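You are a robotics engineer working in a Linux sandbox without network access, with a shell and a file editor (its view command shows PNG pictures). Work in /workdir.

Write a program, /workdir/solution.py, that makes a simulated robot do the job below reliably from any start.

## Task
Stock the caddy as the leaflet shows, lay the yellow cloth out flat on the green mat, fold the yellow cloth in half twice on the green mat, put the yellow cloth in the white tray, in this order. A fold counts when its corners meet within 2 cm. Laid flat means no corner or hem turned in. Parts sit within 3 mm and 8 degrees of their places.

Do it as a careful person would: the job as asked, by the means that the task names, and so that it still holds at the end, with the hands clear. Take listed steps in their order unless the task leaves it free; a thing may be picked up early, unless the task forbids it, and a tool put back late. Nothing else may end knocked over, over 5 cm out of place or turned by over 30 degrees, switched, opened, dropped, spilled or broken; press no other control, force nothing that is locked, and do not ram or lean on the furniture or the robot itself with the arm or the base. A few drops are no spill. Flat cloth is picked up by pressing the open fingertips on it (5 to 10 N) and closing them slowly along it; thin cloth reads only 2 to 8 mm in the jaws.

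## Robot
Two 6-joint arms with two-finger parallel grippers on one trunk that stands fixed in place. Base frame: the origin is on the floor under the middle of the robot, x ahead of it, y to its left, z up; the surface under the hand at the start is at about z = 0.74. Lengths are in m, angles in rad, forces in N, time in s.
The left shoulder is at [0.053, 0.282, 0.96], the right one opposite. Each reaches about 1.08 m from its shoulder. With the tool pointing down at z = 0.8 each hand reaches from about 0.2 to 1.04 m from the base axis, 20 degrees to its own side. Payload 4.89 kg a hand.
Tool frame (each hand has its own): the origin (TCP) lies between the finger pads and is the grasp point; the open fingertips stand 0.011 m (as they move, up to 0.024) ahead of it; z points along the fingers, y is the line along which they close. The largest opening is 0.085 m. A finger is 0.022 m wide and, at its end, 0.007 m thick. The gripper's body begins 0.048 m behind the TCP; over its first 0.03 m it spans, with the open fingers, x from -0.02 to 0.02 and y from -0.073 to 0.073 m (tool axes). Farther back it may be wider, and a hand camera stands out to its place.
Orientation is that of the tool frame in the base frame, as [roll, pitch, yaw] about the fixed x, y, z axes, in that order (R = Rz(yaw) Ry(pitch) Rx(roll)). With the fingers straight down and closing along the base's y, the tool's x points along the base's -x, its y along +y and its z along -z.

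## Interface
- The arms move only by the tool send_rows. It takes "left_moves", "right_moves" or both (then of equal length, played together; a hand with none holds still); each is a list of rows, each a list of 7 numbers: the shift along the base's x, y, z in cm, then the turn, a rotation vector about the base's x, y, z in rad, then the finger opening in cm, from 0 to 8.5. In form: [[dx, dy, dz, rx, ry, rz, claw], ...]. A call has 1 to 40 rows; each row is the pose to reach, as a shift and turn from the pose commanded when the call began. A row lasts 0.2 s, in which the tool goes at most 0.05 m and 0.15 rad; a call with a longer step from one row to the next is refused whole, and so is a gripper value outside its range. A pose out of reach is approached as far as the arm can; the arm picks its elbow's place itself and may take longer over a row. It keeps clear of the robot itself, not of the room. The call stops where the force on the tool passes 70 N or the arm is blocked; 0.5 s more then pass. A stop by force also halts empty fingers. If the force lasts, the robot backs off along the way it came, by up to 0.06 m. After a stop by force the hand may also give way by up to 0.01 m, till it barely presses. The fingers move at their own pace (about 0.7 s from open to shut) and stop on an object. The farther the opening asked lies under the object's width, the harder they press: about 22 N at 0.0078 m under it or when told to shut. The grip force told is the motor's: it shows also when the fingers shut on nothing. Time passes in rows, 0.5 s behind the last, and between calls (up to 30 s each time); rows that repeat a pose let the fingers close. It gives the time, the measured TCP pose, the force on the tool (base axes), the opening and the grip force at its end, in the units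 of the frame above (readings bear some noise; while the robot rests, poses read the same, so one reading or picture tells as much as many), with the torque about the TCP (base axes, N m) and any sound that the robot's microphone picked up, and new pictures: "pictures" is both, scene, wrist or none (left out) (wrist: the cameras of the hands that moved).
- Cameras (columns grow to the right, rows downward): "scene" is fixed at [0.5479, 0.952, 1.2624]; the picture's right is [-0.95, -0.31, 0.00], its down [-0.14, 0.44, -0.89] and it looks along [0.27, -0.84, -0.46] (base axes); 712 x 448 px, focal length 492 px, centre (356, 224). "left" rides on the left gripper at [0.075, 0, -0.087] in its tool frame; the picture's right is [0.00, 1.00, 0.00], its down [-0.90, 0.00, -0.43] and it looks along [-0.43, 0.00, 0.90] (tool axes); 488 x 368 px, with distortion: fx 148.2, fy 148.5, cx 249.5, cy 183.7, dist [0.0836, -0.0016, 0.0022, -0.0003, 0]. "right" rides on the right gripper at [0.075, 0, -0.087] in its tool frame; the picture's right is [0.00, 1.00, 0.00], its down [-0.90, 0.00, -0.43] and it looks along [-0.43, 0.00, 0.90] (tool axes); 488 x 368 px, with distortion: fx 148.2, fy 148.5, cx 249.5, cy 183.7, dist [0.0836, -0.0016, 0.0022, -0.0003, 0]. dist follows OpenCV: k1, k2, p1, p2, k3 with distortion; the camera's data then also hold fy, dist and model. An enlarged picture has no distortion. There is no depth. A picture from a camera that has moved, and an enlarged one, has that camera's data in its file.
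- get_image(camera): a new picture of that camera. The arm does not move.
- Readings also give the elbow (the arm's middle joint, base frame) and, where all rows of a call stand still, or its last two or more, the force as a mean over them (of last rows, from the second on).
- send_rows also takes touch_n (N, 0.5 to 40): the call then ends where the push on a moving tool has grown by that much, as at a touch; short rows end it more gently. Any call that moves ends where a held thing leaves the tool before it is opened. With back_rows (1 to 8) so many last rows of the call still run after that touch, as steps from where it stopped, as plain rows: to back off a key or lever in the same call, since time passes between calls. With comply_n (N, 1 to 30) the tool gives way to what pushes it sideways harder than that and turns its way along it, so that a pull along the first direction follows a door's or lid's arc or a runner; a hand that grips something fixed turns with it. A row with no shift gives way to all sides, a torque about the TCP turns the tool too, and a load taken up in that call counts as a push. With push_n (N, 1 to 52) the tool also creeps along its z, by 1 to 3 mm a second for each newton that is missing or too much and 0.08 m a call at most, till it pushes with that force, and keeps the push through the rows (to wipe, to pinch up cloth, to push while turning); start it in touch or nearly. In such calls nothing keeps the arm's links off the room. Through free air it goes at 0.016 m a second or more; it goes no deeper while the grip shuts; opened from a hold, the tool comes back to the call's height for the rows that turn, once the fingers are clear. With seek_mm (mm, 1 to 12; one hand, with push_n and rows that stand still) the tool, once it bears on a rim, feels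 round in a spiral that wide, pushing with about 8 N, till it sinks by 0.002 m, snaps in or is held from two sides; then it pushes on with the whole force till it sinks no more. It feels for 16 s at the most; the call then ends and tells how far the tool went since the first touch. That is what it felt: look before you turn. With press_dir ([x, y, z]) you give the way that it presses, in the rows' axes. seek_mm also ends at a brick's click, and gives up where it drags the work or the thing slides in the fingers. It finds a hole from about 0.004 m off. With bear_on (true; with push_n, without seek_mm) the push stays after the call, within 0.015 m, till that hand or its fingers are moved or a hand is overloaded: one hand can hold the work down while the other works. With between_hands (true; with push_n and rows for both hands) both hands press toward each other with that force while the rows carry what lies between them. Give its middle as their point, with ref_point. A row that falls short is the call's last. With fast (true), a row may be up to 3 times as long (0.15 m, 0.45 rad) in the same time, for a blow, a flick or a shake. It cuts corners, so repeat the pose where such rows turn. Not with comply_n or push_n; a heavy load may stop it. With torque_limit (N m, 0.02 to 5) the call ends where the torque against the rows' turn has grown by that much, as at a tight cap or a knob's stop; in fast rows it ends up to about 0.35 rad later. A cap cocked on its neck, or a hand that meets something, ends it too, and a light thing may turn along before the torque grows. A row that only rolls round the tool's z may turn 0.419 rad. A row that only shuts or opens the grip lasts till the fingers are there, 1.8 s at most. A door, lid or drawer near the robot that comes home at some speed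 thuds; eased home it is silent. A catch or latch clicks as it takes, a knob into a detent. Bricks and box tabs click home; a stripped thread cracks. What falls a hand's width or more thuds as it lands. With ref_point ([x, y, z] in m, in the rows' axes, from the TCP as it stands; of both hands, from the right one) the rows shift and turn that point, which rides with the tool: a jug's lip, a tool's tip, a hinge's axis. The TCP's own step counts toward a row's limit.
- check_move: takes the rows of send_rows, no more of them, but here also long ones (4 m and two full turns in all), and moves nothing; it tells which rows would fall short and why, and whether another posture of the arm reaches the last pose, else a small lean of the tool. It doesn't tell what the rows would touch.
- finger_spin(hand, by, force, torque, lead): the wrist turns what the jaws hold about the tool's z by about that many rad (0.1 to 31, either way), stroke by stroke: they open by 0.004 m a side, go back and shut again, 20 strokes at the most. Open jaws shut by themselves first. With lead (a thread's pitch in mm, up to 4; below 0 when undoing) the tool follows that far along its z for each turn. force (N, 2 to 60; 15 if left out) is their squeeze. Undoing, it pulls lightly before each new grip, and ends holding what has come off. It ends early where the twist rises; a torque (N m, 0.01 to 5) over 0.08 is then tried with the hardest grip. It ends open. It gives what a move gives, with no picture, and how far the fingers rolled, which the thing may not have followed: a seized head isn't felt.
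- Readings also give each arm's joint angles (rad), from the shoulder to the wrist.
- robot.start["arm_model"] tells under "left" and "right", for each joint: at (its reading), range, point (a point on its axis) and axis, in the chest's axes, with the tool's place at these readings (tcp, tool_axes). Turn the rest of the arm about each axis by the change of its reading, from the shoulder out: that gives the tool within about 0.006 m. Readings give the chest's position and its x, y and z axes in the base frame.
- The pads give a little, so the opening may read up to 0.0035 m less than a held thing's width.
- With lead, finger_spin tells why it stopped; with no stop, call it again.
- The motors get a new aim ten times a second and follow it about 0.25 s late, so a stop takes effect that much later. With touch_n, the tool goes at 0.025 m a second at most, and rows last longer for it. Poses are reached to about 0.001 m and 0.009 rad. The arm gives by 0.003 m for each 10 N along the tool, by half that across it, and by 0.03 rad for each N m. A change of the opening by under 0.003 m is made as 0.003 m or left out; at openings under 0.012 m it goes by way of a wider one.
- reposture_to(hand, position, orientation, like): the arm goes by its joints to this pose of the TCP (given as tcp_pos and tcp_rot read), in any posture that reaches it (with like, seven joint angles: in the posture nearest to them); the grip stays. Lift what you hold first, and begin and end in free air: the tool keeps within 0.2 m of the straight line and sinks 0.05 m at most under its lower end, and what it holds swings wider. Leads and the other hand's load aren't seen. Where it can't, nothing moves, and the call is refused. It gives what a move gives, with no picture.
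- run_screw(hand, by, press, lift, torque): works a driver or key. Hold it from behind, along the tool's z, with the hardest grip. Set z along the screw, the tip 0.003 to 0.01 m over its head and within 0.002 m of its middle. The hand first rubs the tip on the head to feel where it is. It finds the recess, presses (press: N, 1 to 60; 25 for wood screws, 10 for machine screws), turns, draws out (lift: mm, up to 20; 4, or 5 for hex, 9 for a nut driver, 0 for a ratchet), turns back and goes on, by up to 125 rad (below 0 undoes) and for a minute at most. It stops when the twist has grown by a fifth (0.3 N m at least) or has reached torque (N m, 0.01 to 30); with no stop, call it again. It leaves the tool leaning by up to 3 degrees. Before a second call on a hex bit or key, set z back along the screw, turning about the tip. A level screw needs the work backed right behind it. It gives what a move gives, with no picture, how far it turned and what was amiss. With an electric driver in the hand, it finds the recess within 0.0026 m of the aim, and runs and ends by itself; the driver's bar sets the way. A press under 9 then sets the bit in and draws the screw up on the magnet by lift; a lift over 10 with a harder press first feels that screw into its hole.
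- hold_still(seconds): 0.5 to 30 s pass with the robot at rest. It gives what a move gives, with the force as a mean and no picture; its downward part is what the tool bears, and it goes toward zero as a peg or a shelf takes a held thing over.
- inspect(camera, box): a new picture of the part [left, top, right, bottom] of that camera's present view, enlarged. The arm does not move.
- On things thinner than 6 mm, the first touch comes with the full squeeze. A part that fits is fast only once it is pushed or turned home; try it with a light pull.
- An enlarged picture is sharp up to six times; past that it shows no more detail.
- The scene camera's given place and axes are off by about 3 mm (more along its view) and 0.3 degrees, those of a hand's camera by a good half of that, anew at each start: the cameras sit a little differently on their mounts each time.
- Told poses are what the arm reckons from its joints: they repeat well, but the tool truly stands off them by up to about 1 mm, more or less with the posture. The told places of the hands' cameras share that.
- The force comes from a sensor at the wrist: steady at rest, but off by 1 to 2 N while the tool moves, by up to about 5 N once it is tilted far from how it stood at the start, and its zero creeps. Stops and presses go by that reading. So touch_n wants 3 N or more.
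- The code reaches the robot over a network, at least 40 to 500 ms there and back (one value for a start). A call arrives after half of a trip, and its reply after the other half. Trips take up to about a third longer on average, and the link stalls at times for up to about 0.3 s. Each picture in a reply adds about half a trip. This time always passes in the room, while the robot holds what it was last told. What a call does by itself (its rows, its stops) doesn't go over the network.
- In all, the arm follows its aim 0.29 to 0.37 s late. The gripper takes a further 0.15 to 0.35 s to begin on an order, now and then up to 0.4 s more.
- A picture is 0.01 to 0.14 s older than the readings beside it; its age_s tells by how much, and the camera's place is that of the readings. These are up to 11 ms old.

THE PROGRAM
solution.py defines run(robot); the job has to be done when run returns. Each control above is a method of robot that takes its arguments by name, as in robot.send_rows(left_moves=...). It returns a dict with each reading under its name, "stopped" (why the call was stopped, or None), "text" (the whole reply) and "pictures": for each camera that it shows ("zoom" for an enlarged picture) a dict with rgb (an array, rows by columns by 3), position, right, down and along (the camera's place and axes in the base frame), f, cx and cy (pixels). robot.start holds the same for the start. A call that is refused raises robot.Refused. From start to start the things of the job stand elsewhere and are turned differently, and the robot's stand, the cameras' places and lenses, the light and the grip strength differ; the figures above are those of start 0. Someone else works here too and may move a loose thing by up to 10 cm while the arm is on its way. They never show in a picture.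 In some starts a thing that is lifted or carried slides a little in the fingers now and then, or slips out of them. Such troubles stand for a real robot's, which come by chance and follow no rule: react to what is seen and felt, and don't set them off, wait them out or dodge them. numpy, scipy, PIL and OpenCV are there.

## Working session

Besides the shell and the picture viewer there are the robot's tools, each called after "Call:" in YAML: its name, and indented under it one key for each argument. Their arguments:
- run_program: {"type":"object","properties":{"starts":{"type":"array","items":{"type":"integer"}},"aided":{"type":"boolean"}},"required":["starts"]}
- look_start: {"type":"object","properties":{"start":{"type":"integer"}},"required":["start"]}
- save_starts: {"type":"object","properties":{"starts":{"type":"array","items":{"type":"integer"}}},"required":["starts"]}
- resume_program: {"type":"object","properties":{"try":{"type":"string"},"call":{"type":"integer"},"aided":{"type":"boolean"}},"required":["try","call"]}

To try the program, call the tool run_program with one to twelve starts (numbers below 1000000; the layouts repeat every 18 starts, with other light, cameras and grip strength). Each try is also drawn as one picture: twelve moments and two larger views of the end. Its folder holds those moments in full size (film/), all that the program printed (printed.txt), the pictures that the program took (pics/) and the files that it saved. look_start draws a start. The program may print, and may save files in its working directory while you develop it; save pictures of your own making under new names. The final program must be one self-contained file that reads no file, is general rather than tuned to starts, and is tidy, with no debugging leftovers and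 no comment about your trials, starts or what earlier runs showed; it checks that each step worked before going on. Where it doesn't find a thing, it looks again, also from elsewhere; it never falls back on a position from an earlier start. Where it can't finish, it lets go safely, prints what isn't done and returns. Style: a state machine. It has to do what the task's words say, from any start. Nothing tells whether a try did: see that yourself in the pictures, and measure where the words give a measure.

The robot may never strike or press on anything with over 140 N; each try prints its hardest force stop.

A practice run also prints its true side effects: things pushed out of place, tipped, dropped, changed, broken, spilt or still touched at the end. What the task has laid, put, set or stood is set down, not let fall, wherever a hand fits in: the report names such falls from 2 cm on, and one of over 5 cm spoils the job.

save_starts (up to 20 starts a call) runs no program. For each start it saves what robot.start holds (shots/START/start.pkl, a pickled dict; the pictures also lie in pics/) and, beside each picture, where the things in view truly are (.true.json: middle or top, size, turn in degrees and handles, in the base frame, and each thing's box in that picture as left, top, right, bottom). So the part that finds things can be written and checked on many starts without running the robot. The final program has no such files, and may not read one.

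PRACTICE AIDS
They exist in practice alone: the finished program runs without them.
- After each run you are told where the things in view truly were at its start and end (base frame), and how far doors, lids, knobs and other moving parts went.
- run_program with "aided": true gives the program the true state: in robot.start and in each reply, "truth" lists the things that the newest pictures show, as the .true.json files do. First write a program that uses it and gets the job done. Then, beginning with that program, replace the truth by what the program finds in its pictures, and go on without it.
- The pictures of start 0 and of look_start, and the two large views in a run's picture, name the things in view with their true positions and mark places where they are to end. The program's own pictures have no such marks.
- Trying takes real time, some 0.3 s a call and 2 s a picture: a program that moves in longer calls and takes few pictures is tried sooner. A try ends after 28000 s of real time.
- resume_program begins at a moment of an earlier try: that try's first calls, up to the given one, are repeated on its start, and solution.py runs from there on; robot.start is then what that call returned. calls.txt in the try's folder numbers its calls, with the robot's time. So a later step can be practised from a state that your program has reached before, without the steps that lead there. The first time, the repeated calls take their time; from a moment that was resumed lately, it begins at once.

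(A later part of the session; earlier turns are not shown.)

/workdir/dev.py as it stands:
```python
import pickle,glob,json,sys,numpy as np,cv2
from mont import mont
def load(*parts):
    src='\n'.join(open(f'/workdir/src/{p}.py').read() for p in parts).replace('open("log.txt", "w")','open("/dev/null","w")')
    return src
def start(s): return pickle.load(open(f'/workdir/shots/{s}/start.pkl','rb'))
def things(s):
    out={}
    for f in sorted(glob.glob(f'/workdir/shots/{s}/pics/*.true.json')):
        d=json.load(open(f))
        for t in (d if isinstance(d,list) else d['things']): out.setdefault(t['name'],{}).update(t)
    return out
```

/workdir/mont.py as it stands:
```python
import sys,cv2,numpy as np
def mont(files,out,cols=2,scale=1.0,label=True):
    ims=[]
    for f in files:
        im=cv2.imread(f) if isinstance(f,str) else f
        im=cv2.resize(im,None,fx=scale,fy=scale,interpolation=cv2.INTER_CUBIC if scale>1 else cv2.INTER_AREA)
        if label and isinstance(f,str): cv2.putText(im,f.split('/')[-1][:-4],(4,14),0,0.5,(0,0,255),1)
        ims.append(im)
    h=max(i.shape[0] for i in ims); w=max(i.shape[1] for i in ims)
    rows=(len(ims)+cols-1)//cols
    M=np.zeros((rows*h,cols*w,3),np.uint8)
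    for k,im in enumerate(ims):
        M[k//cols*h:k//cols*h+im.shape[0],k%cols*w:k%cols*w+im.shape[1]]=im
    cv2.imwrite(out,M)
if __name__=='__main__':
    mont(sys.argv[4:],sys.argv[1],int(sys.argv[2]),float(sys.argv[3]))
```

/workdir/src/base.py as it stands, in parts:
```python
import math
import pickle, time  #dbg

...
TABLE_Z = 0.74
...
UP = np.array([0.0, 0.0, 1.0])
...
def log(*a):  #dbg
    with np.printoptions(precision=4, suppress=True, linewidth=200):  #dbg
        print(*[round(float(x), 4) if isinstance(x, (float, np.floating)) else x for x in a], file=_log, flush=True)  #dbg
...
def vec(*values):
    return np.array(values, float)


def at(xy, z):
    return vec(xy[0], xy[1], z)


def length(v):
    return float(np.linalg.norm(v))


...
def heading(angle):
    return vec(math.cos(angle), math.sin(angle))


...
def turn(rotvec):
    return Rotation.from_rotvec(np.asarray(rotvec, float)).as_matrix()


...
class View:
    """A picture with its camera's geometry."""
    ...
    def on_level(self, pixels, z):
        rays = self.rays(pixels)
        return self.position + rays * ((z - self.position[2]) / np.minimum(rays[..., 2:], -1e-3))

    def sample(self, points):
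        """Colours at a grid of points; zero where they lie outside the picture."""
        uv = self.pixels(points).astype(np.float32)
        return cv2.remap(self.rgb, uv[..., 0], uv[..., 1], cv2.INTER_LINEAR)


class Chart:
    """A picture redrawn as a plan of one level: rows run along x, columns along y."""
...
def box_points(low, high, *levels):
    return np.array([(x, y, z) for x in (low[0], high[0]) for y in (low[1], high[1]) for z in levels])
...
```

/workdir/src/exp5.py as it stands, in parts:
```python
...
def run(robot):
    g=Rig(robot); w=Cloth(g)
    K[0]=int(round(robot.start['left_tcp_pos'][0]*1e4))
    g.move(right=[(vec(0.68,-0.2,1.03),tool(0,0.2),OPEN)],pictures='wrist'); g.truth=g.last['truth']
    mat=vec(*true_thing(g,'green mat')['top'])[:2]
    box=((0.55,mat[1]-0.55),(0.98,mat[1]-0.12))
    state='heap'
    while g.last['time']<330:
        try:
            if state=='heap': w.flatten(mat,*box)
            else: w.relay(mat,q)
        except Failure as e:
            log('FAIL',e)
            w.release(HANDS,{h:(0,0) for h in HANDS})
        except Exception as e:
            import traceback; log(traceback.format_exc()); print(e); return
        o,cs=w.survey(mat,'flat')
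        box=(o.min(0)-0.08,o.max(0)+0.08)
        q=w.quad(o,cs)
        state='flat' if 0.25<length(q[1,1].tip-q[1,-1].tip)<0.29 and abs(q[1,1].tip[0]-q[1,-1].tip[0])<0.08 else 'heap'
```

View /workdir/tmp/m.png

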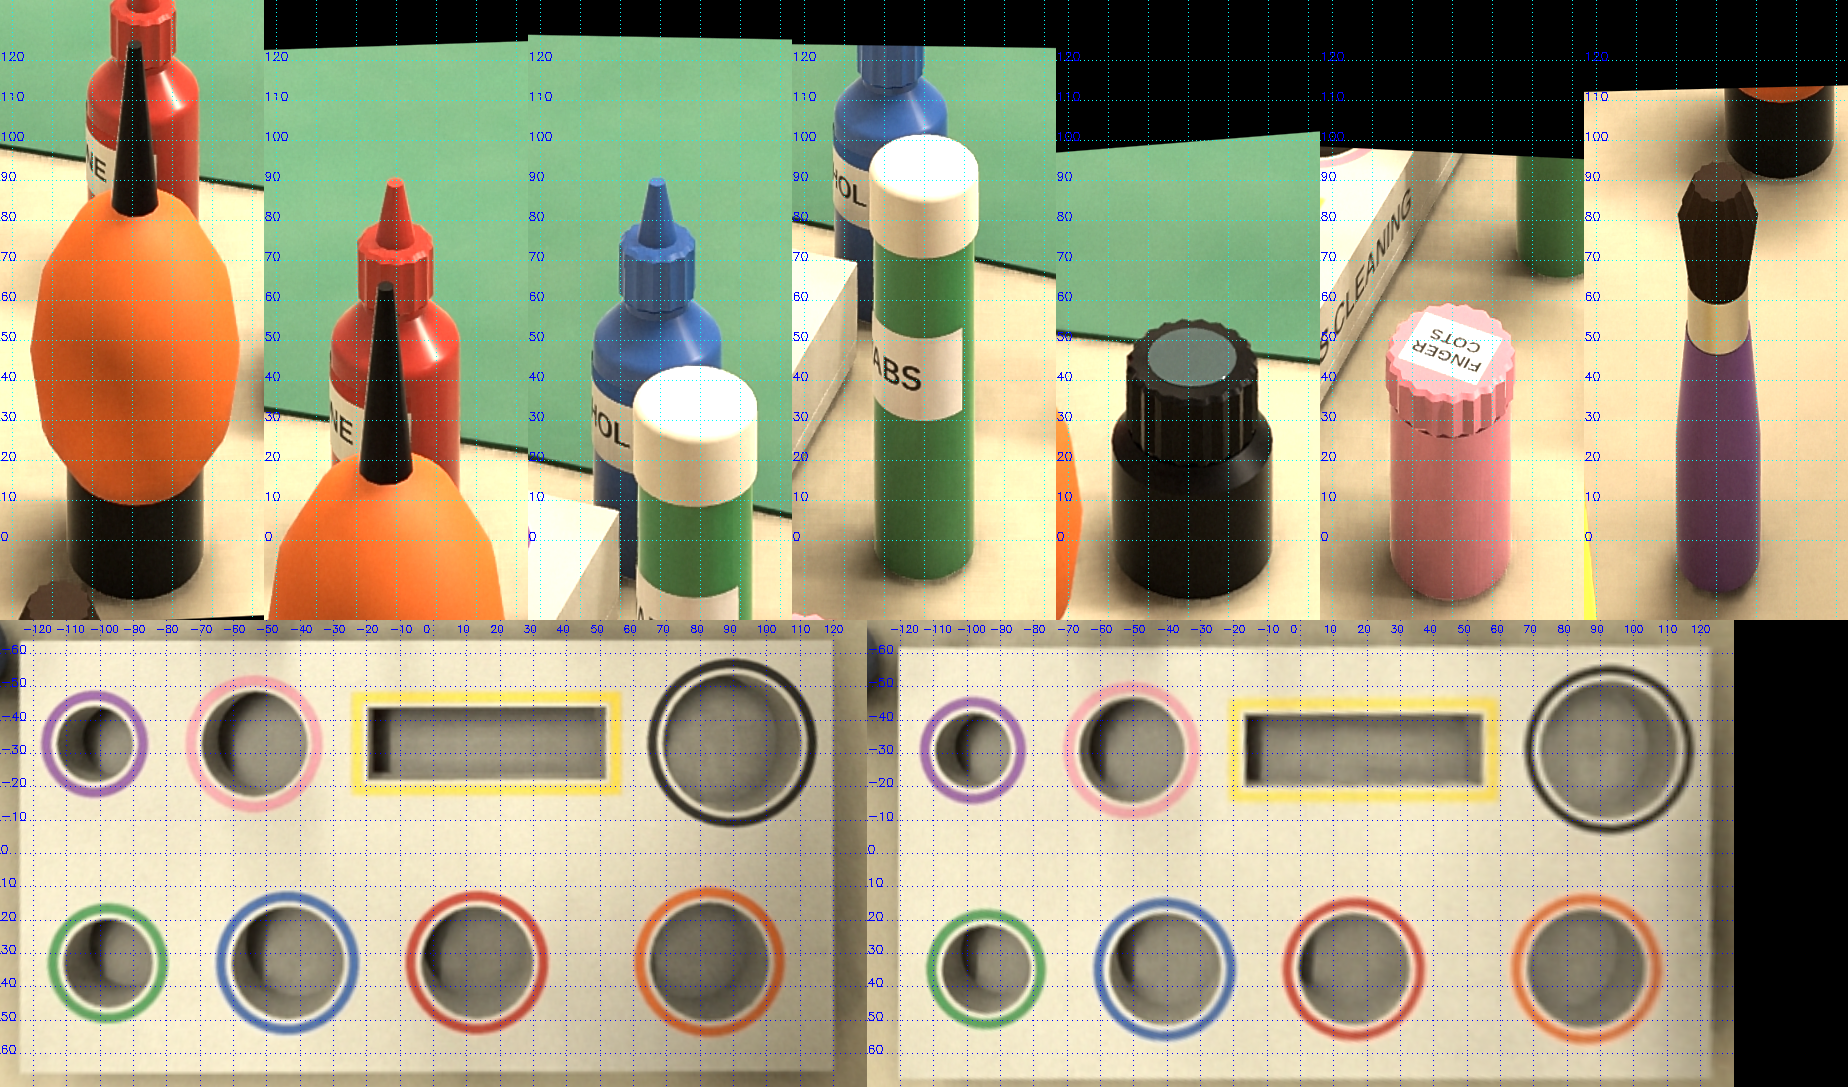

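```bash
cd /workdir
python3 - <<'E'
import dev, numpy as np, glob
exec(dev.load('base'))
H={'air blower':(0.04,0.06),'acetone dropper':(0.045,0.06),'alcohol dropper':(0.045,0.06),'swab tube':(0.01,0.025),'inspection loupe':(0.01,0.02),'lens tissue pack':(0.02,0.05),'finger cot tub':(0.01,0.025),'lens brush':(0.015,0.035)}
S={k:[] for k in list(H)+['mat','ref','cap','caddy']}; P={k:[] for k in H}; gapmin=[]
for s in range(18):
    st=dev.start(s); T=dev.things(s); v=View(st['pictures']['left'])
    ch=Chart(v,(0.65,0.2),(0.95,0.62),0.74,0.003); px=ch.rgb.reshape(-1,3).astype(float); px=px[px.min(1)>45]; ref=np.median(px,0); S['ref'].append(ref)
    def tint(p): return np.log((np.median(v.sample(np.array(p)[None])[0],0)+8.)/(ref+8))
    for n,(a,b) in H.items():
        if n not in T or 'centre' not in T[n]: print(s,'no',n); continue
        c=T[n]['centre'][:2]; P[n].append(c)
        S[n].append(tint([at(c,0.74+z) for z in np.linspace(a,b,5)]))
    if 'swab tube' in T: S['cap'].append(tint([at(T['swab tube']['centre'],0.835)]))
    S['mat'].append(tint([(0.8,y,0.742) for y in np.linspace(-0.1,0.05,9)]))
    C=np.array([T[n]['centre'][:2] for n in H if n in T]); D=np.linalg.norm(C[:,None]-C,axis=2)+np.eye(len(C)); gapmin.append(D.min())
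np.set_printoptions(precision=2,suppress=True,linewidth=200)
print('ref',np.array(S['ref']).round().astype(int).tolist())
for n in list(H)+['mat','cap']:
    a=np.array(S[n]); f=np.c_[a[:,0]-a[:,1],a[:,2]-a[:,1],a.mean(1)]
    print(n,np.median(f,0),np.percentile(f,10,0),np.percentile(f,90,0))
for n in H:
    p=np.array(P[n]); print(n,p.min(0),p.max(0),'rmax %.3f'%np.linalg.norm(p-(0.06,0.42),axis=1).max())
print(np.round(gapmin,3))
E
```

```text
ref [[183, 163, 127], [231, 209, 168], [161, 154, 135], [186, 175, 145], [201, 184, 152], [185, 177, 151], [201, 186, 157], [156, 154, 136], [203, 189, 162], [204, 177, 149], [213, 188, 155], [245, 222, 185], [197, 181, 150], [162, 149, 118], [197, 183, 149], [190, 171, 146], [223, 209, 179], [161, 153, 133]]
air blower [ 0.49 -0.41 -0.35] [-0.05 -0.51 -1.53] [ 0.59  0.1  -0.12]
acetone dropper [ 0.73  0.02 -0.61] [-0.04 -0.03 -0.76] [ 0.82  0.09 -0.39]
alcohol dropper [-0.44  0.59 -0.56] [-0.49  0.1  -1.41] [-0.07  0.63 -0.33]
swab tube [-0.57 -0.29 -0.72] [-0.64 -0.35 -1.07] [-0.05  0.08 -0.28]
inspection loupe [-0.04  0.07 -1.78] [-0.07  0.02 -1.98] [ 0.01  0.13 -1.43]
lens tissue pack [ 0.05 -0.66 -0.41] [-0.05 -0.74 -0.78] [ 0.08 -0.3  -0.12]
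finger cot tub [ 0.35  0.2  -0.27] [ 0.24  0.14 -0.65] [ 0.39  0.23 -0.08]
lens brush [ 0.33  0.63 -0.59] [-0.02  0.14 -1.3 ] [ 0.36  0.68 -0.4 ]
mat [-0.46 -0.03 -0.38] [-0.48 -0.05 -0.76] [-0.04  0.12 -0.25]
cap [-0.06  0.09  0.25] [-0.1   0.06 -0.8 ] [-0.03  0.16  0.33]
air blower [0.65 0.2 ] [0.93 0.53] rmax 0.878
acetone dropper [0.62 0.15] [0.91 0.61] rmax 0.861
alcohol dropper [0.64 0.13] [0.88 0.56] rmax 0.819
swab tube [0.64 0.16] [0.82 0.59] rmax 0.783
inspection loupe [0.6  0.02] [0.83 0.46] rmax 0.794
lens tissue pack [0.62 0.21] [0.88 0.6 ] rmax 0.833
finger cot tub [0.66 0.13] [0.79 0.49] rmax 0.778
lens brush [0.63 0.27] [0.82 0.52] rmax 0.766
[0.07 0.06 0.08 0.07 0.08 0.06 0.05 0.06 0.07 0.07 0.05 0.06 0.05 0.08 0.07 0.07 0.05 0.07]
```

```bash
cd /workdir && python3 - <<'E'
import dev, numpy as np, glob
exec(dev.load('base'))
ims=[]
for k in (20,22,26,30):
    d=pickle.load(open(f'runs/025_start0/z0{k}_hand.pkl','rb')); v=View(d['pic']); L=d['last']
    p=vec(*L['left_tcp_pos']); R=Rotation.from_euler('xyz',L['left_tcp_rot']).as_matrix()
    ax=R[:,0] if k==20 else R[:,1]
    s=np.arange(-0.1,0.11,0.00045); z=np.arange(-0.16,0.04,0.00045)
    P=p+s[None,:,None]*ax+z[:,None,None]*R[:,2]
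    im=np.clip(v.sample(P)[:,:,::-1]*2.5,0,255).astype(np.uint8).copy()
    for q in range(-150,40,10): r=int((q/1000+0.16)/0.00045); im[r,::5]=(255,255,0); cv2.putText(im,str(q),(0,r),0,0.35,(255,0,0))
    for q in range(-90,100,10): c=int((q/1000+0.1)/0.00045); im[::5,c]=(255,255,0); cv2.putText(im,str(q),(c-8,440),0,0.3,(255,0,0))
    ims.append(im)
cv2.imwrite('tmp/m.png',np.hstack(ims))
E
```

```text
(no output)
```

View /workdir/tmp/m.png

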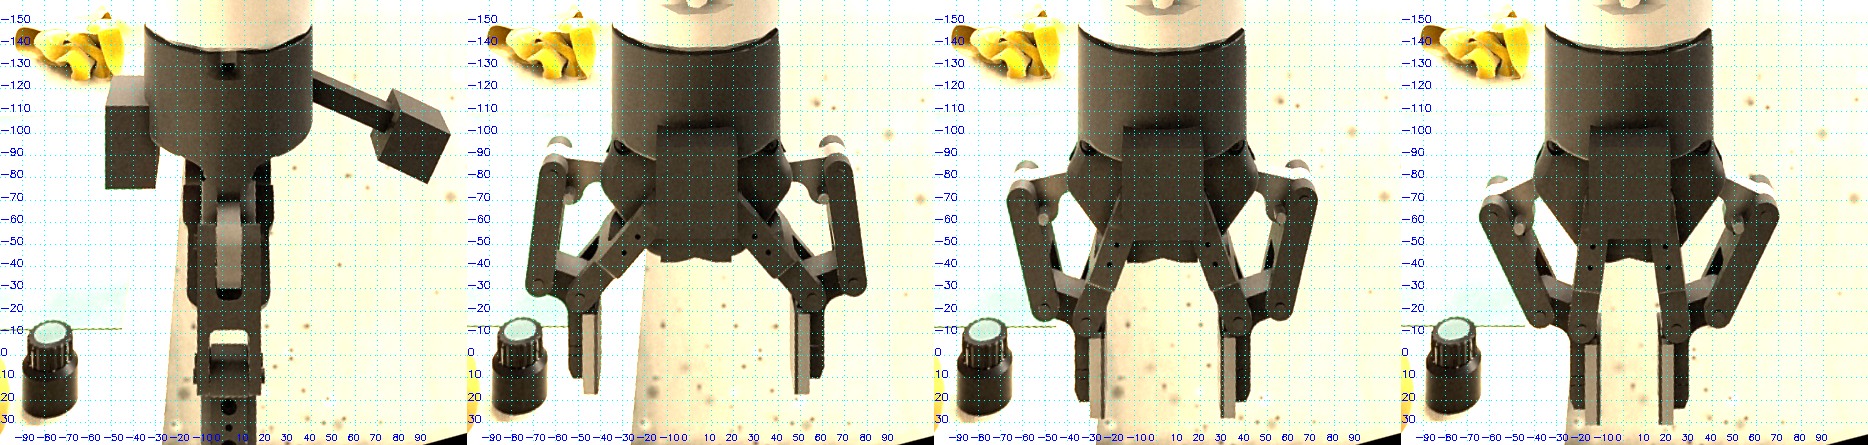

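```bash
cd /workdir && cat > src/colour.py <<'E'


# ---------------------------------------------------------------- colours

class Palette:
    """Sorts a camera's pixels by their tint against the bare bench."""

    # log red/green, log blue/green, log brightness; spread of the hue, spread of the brightness
    TINTS = {
        "bench": (0.0, 0.0, -0.2, 0.09, 0.3), "floor": (-0.08, 0.12, -0.8, 0.09, 0.3),
        "white": (-0.05, 0.1, 0.27, 0.08, 0.1), "black": (-0.04, 0.07, -1.8, 0.15, 0.4),
        "mat": (-0.46, -0.03, -0.4, 0.1, 0.3), "green": (-0.6, -0.31, -0.65, 0.13, 0.4),
        "orange": (0.53, -0.45, -0.3, 0.13, 0.4), "red": (0.76, 0.03, -0.58, 0.14, 0.4),
        "blue": (-0.45, 0.6, -0.53, 0.15, 0.4), "yellow": (0.05, -0.68, -0.35, 0.15, 0.45),
        "pink": (0.34, 0.2, -0.2, 0.11, 0.35), "purple": (0.33, 0.65, -0.55, 0.14, 0.4),
    }

    def __init__(self, view, side):
        ys = sorted((0.2 * side, 0.55 * side))
        pixels = Chart(view, (0.66, ys[0]), (1.0, ys[1]), TABLE_Z, 0.003).rgb.reshape(-1, 3)
        self.bench = np.median(pixels[pixels.min(1) > 45], 0).astype(np.float32)

    def tint(self, rgb):
        shade = np.log((rgb.astype(np.float32) + 8) / (self.bench + 8))
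        return np.stack([shade[..., 0] - shade[..., 1], shade[..., 2] - shade[..., 1], shade.mean(-1)], -1)

    def shares(self, rgb):
        """For each colour, how likely each pixel is to be of it."""
        tint = self.tint(rgb)
        odds = {name: np.exp(-0.5 * (((tint - np.float32(mean)) / np.float32([hue, hue, light])) ** 2).sum(-1))
                for name, (*mean, hue, light) in self.TINTS.items()}
        total = sum(odds.values()) + 1e-6
        return {name: value / total for name, value in odds.items()}
E
cat > src/items.py <<'E'


# ---------------------------------------------------------------- the things to stock

CIRCLE = np.array([heading(a) for a in np.arange(24) * math.pi / 12])
PACK = np.array([(3.5, 1), (-3.5, 1), (-3.5, -1), (3.5, -1)])
CADDY_Z, POCKET_Z = 0.768, 0.746
CADDY_HALF = vec(0.065, 0.1225)


class Item:
    """One thing of the set. Its shape is a stack of bands, (colour, height, radius, height, radius, ...) in mm."""

    def __init__(self, name, colour, pocket, grip, width, bands, section=CIRCLE):
        self.name, self.colour, self.section = name, colour, section
        self.pocket, self.grip, self.width = vec(*pocket) / 1000, grip / 1000, width / 1000
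        self.bands = [(band[0].split(), vec(*band[1:]).reshape(-1, 2) / 1000) for band in bands]
        self.profile = np.vstack([profile for _, profile in self.bands])
        self.height, self.radius = self.profile.max(0)
        self.round = section is CIRCLE
        self.foot, self.yaw, self.stocked = None, 0.0, False

    def rings(self, profile, foot, yaw):
        points = np.array([[(*(r * p), z) for p in self.section] for z, r in profile])
        return foot + points @ turn(yaw * UP).T

    def posts(self, foot=None, yaw=None):
        """Upright cylinders (x, y, radius, top) that enclose it."""
        foot, yaw = (self.foot, self.yaw) if foot is None else (foot, yaw)
        if not self.round:
            return [(*(foot[:2] + s * heading(yaw)), 0.0115, foot[2] + self.height)
                    for s in np.linspace(-0.029, 0.029, 7)]
        levels = np.linspace(0.01, self.height, 12)
        return [(*foot[:2], r, foot[2] + z) for z, r in zip(levels, np.interp(levels - 0.003, *self.profile.T))]

    def search(self, views, others):
        """The place on the bench that looks most like it in all the views, and how well it does."""
        grid = np.stack(np.meshgrid(np.arange(0.54, 1.04, 0.004), np.arange(-0.2, 0.74, 0.004), indexing="ij"), -1)
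        probes = [(colours, vec(*(0.65 * r * offset), TABLE_Z + z))
                  for colours, profile in self.bands if self.colour in colours
                  for z, r in (profile[0] * 0.7 + profile[1] * 0.3, profile[-1])
                  for offset in CIRCLE[::8]]
        points = np.dstack([grid, np.zeros(grid.shape[:2])])
        score = np.mean([view.sample(points + offset, view.shares[self.colour])
                         for view in views for _, offset in probes], 0)
        score = cv2.GaussianBlur(score, (0, 0), 1)
        for other in others:
            score[np.linalg.norm(grid - other.foot[:2], axis=-1) < other.radius + self.radius + 0.004] = 0
        best = np.unravel_index(score.argmax(), score.shape)
        return at(grid[best], TABLE_Z), float(score[best])

    def match(self, view, foot, yaw):
        """How well its drawn shape covers pixels of its colours: the sum, and the share, of them."""
        uv = [view.pixels(self.rings(profile, foot, yaw)).reshape(-1, 2) for _, profile in self.bands]
        size = vec(*view.rgb.shape[1::-1])
        low = np.clip(np.floor(np.vstack(uv).min(0)) - 2, 0, size - 2).astype(int)
        high = np.clip(np.ceil(np.vstack(uv).max(0)) + 3, low + 1, size).astype(int)
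        window = np.s_[low[1]:high[1], low[0]:high[0]]
        cover, agree = np.zeros((2, *(high - low)[::-1]), np.float32)
        for (colours, _), points in zip(self.bands, uv):
            fine = np.zeros(3 * (high - low)[::-1], np.uint8)
            cv2.fillConvexPoly(fine, cv2.convexHull(np.int32(((points - low) * 3 + 1) * 16)), 255, shift=4)
            band = cv2.resize(fine, tuple(high - low), interpolation=cv2.INTER_AREA) / np.float32(255)
            cover += band * (1 - cover)
            agree += band * (sum(view.shares[c][window] for c in colours) - agree)
        return float((agree - 0.5 * cover).sum()), float(agree.sum() / (cover.sum() + 1))

    def fit(self, view, foot, yaw):
        """Refines its place from one view; gives the foot, the yaw and the share of agreeing pixels."""
        def pose(step):
            return foot + at(step[:2], 0) / 1000, yaw + (0 if self.round else step[2] / 30)

        if not self.round:
            yaw = max(yaw + np.arange(0, math.pi, 0.13), key=lambda a: self.match(view, foot, a)[0])
        count = 2 if self.round else 3
        step = optimize.minimize(lambda s: -self.match(view, *pose(s))[0], np.zeros(count), method="Nelder-Mead",
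                                 options=dict(initial_simplex=np.vstack([np.zeros(count), 4 * np.eye(count)]),
                                              xatol=0.05, fatol=np.inf, maxfev=150)).x
        return *pose(step), self.match(view, *pose(step))[1]


def cleaning_set():
    """The set in the leaflet's order; pockets are given from the caddy's middle, with x ahead."""
    def dropper(name, colour, y):
        return Item(name, colour, (32.5, y), 32, 32, [
            (colour, 0, 16, 14, 16), (colour + " white bench", 14, 16, 37, 16), (colour, 37, 16, 49, 16, 60, 8),
            (colour, 61, 9.5, 75, 9.5), (colour, 75, 4.5, 90, 1.8)])

    return [
        Item("air blower", "orange", (32.5, 84.5), 46, 52, [
            ("black", 0, 17, 20, 17), ("orange", 20, 17, 32, 23.5, 48, 26, 64, 23, 78, 14.5, 86, 6),
            ("black", 86, 6, 125, 2)]),
        dropper("acetone dropper", "red", 14.8),
        dropper("alcohol dropper", "blue", -42.2),
        Item("swab tube", "green", (32.5, -96), 40, 25, [
            ("green", 0, 12.5, 38, 12.5), ("green white bench", 38, 12.5, 58, 12.5), ("green", 58, 12.5, 80, 12.5),
            ("white", 80, 13.5, 95, 13.5)]),
        Item("inspection loupe", "black", (-32.5, 91.5), 30, 32.5, [
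            ("black", 0, 20, 26, 20, 29, 16.3), ("black", 29, 16.3, 46, 16.3), ("black floor mat", 46, 12, 46, 12)]),
        Item("lens tissue pack", "yellow", (-32.5, 17.7), 34, 20, [("yellow", 0, 10, 62, 10)], PACK),
        Item("finger cot tub", "pink", (-32.5, -52), 30, 32, [
            ("pink", 0, 15, 40, 15), ("pink", 40, 16, 50, 16), ("pink white", 50, 13, 50, 13)]),
        Item("lens brush", "purple", (-32.5, -100.2), 29, 21, [
            ("purple", 0, 9, 3, 10.5, 25, 10.5, 53, 8), ("bench white", 53, 7.7, 66, 7.7),
            ("black", 66, 7.7, 82, 10, 90, 6)]),
    ]


class Caddy:
    """Found by the coloured rings round its pockets."""

    def __init__(self, items, palette):
        self.items, self.palette = items, palette
        self.middle, self.yaw = None, 0.0

    def pocket(self, item):
        return at(self.middle, CADDY_Z) + turn(self.yaw * UP) @ at(item.pocket, 0)

    def corners(self, margin):
        return box_points(self.middle - CADDY_HALF - margin, self.middle + CADDY_HALF + margin, CADDY_Z)

    def responses(self, chart):
        """For each item, how much each place of the chart looks like the middle of its ring."""
        tint = self.palette.tint(chart.rgb)
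        reach = int(0.05 / chart.cell)
        x, y = np.mgrid[-reach:reach + 1, -reach:reach + 1] * chart.cell
        for item in self.items:
            outside = np.hypot(x, y) - item.bands[0][1][:2, 1].max()
            if not item.round:
                cos, sin = heading(self.yaw)
                outside = np.maximum(abs(x * cos + y * sin) - 0.01, abs(y * cos - x * sin) - 0.035)
            ring, beside = (np.exp(-0.5 * ((outside - gap) / 0.0006) ** 2) for gap in (0.0041, 0.0068))
            inside = np.exp(-0.5 * ((outside - 0.0018) / 0.0004) ** 2)
            kernel = ring / ring.sum() - 0.5 * (beside / beside.sum() + inside / inside.sum())
            colour, white = (vec(*Palette.TINTS[name][:3]) * (1, 1, 0.5) for name in (item.colour, "white"))
            nearness = -np.linalg.norm(tint * (1, 1, 0.5) - colour, axis=-1) / length(white - colour)
            yield item, cv2.filter2D(np.float32(nearness), -1, np.float32(kernel))

    def search(self, view):
        chart = Chart(view, (0.62, -0.02), (1.14, 0.7), CADDY_Z, 0.0015)
        maps = [(item, cv2.dilate(response, np.ones((3, 3)))) for item, response in self.responses(chart)]
        best = 0
        for yaw in np.arange(-0.6, 0.6, 0.025):
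            shifts = [np.rint((turn(yaw * UP)[:2, :2] @ item.pocket) / chart.cell).astype(int) for item, _ in maps]
            total = sum(np.roll(response, -shift, (0, 1)) for (_, response), shift in zip(maps, shifts))
            if total.max() > best:
                best, self.yaw = total.max(), yaw
                self.middle = chart.points[np.unravel_index(total.argmax(), total.shape)][:2]

    def rings(self, view):
        """The middles of the rings that show clearly near where they are expected."""
        chart = Chart(view, self.middle - CADDY_HALF - 0.03, self.middle + CADDY_HALF + 0.03, CADDY_Z, 0.0005)
        found = {}
        for item, response in self.responses(chart):
            response[np.linalg.norm(chart.points - self.pocket(item), axis=-1) > 0.007] = 0
            peak = np.maximum(response - 0.7 * response.max(), 0)
            log('   ring', item.colour, response.max()) if LOUD else 0  #dbg
            if response.max() > 0.3:
                found[item] = np.tensordot(peak, chart.points, 2) / peak.sum()
        return found

    def settle(self, rings):
        """Moves the caddy's pose onto measured rings."""
        seen, drawn = np.array([p[:2] for p in rings.values()]), np.array([item.pocket for item in rings])
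        if len(rings) > 2:
            a, b = drawn - drawn.mean(0), seen - seen.mean(0)
            self.yaw = math.atan2(np.sum(a[:, 0] * b[:, 1] - a[:, 1] * b[:, 0]), np.sum(a * b))
        self.middle = seen.mean(0) - turn(self.yaw * UP)[:2, :2] @ drawn.mean(0)
LOUD = False  #dbg
E
python3 - <<'E'
s=open('/workdir/src/base.py').read()
s=s.replace('''    def sample(self, points):
        """Colours at a grid of points; zero where they lie outside the picture."""
        uv = self.pixels(points).astype(np.float32)
        return cv2.remap(self.rgb, uv[..., 0], uv[..., 1], cv2.INTER_LINEAR)
''','''    def sample(self, points, layer=None):
        """The picture, or a layer drawn from it, at a grid of points; zero where they lie outside it."""
        uv = self.pixels(points).astype(np.float32)
        return cv2.remap(self.rgb if layer is None else layer, uv[..., 0], uv[..., 1], cv2.INTER_LINEAR)

    def shifted(self, error):
        """This view from a camera that is off by a shift and a turn, both in its own axes."""
        view = copy.copy(self)
        view.position, view.axes = self.position + error[:3] @ self.axes, turn(error[3:]).T @ self.axes
        return view
''').replace("import math\n","import copy\nimport math\n",1)
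open('/workdir/src/base.py','w').write(s)
E
cat > tmp/t1.py <<'E'
import dev, numpy as np, glob
exec(dev.load('base','colour','items'))
np.set_printoptions(precision=2,suppress=True,linewidth=200)
st=dev.start(0); T=dev.things(0); pal=Palette(View(st['pictures']['left']),1)
items=cleaning_set(); cad=Caddy(items,pal)
views=[View(pickle.load(open(f,'rb'))['pic']) for f in sorted(glob.glob('runs/025_start0/z*_caddy.pkl'))]
t=time.time(); cad.search(views[0]); print(cad.middle*1000,cad.yaw,time.time()-t)
log=print; LOUD=True
obs=[]
for v in views:
    t=time.time(); r=cad.rings(v); cad.settle(r); print(len(r),cad.middle*1000,cad.yaw,time.time()-t); LOUD=False
    obs+=[(v,it,v.pixels(p)) for it,p in r.items()]
def res(x,free=False):
    cad.middle,cad.yaw=x[6:8],x[8]
    return np.concatenate([(v.shifted(x[:6]).on_level(px,CADDY_Z)-cad.pocket(it))[:2]/0.0003 for v,it,px in obs]+[x[:3]/0.002,x[3:6]/0.004])
r=optimize.least_squares(res,np.r_[np.zeros(6),cad.middle,cad.yaw],x_scale=0.001); print(r.x*1000)
e=res(r.x)[:-6].reshape(-1,2)*0.3
for it in items: print(it.colour,np.array([q for q,(v,i,p) in zip(e,obs) if i is it]).T.ravel())
err=r.x[:6]
for f,n in zip(sorted(glob.glob('runs/025_start0/z*_w_*.pkl')),items):
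    v=View(pickle.load(open(f,'rb'))['pic']).shifted(err); v.shares=pal.shares(v.rgb); c=at(T[n.name]['centre'],0.74)
    t=time.time(); foot,yaw,q=n.fit(v,c+vec(0.003,-0.003,0),0); print(n.name,(foot-c)*1000,round(math.degrees(yaw),1),round(q,2),round(time.time()-t,2))
E
python3 - < tmp/t1.py
```

```text
[888.5 337. ] 5.551115123125783e-16 0.17984700202941895
   ring orange 0.6741061
   ring red 0.72808117
   ring blue 0.64991397
   ring green 0.6158232
   ring black 0.5564218
   ring yellow 0.53739494
   ring pink 0.45341843
   ring purple 0.61040896
8 [889.79 338.19] 0.0017193955829170587 0.2656402587890625
8 [891.76 341.3 ] 0.0007871458498185219 0.2333226203918457
8 [886.76 339.98] 0.001738854414389557 0.2379465103149414
[  2.11  -0.01  -0.09   2.08   1.12   1.35 889.21 340.78   0.53]
orange [ 0.26  0.36  0.4  -0.07 -0.16 -0.14]
red [ 0.31  0.37  0.39 -0.19 -0.17 -0.14]
blue [0.33 0.36 0.43 0.02 0.13 0.13]
green [0.29 0.28 0.38 0.01 0.31 0.25]
black [-0.41 -0.35 -0.32 -0.16 -0.24 -0.19]
yellow [-0.37 -0.37 -0.33 -0.15 -0.08 -0.18]
pink [-0.37 -0.33 -0.31 -0.15  0.   -0.09]
purple [-0.36 -0.34 -0.29  0.24  0.58  0.42]
air blower [0.38 1.35 0.  ] 0.0 0.94 0.08
acetone dropper [0.83 1.11 0.  ] 0.0 0.85 0.06
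alcohol dropper [1.05 0.2  0.  ] 0.0 0.9 0.06
swab tube [ 0.11 -0.49  0.  ] 0.0 0.69 0.06
inspection loupe [ 0.61 -0.22  0.  ] 0.0 0.64 0.07
lens tissue pack [0.25 0.44 0.  ] 115.4 0.95 0.05
finger cot tub [0.2  0.67 0.  ] 0.0 0.87 0.04
lens brush [1.63 1.05 0.  ] 0.0 0.84 0.04
```

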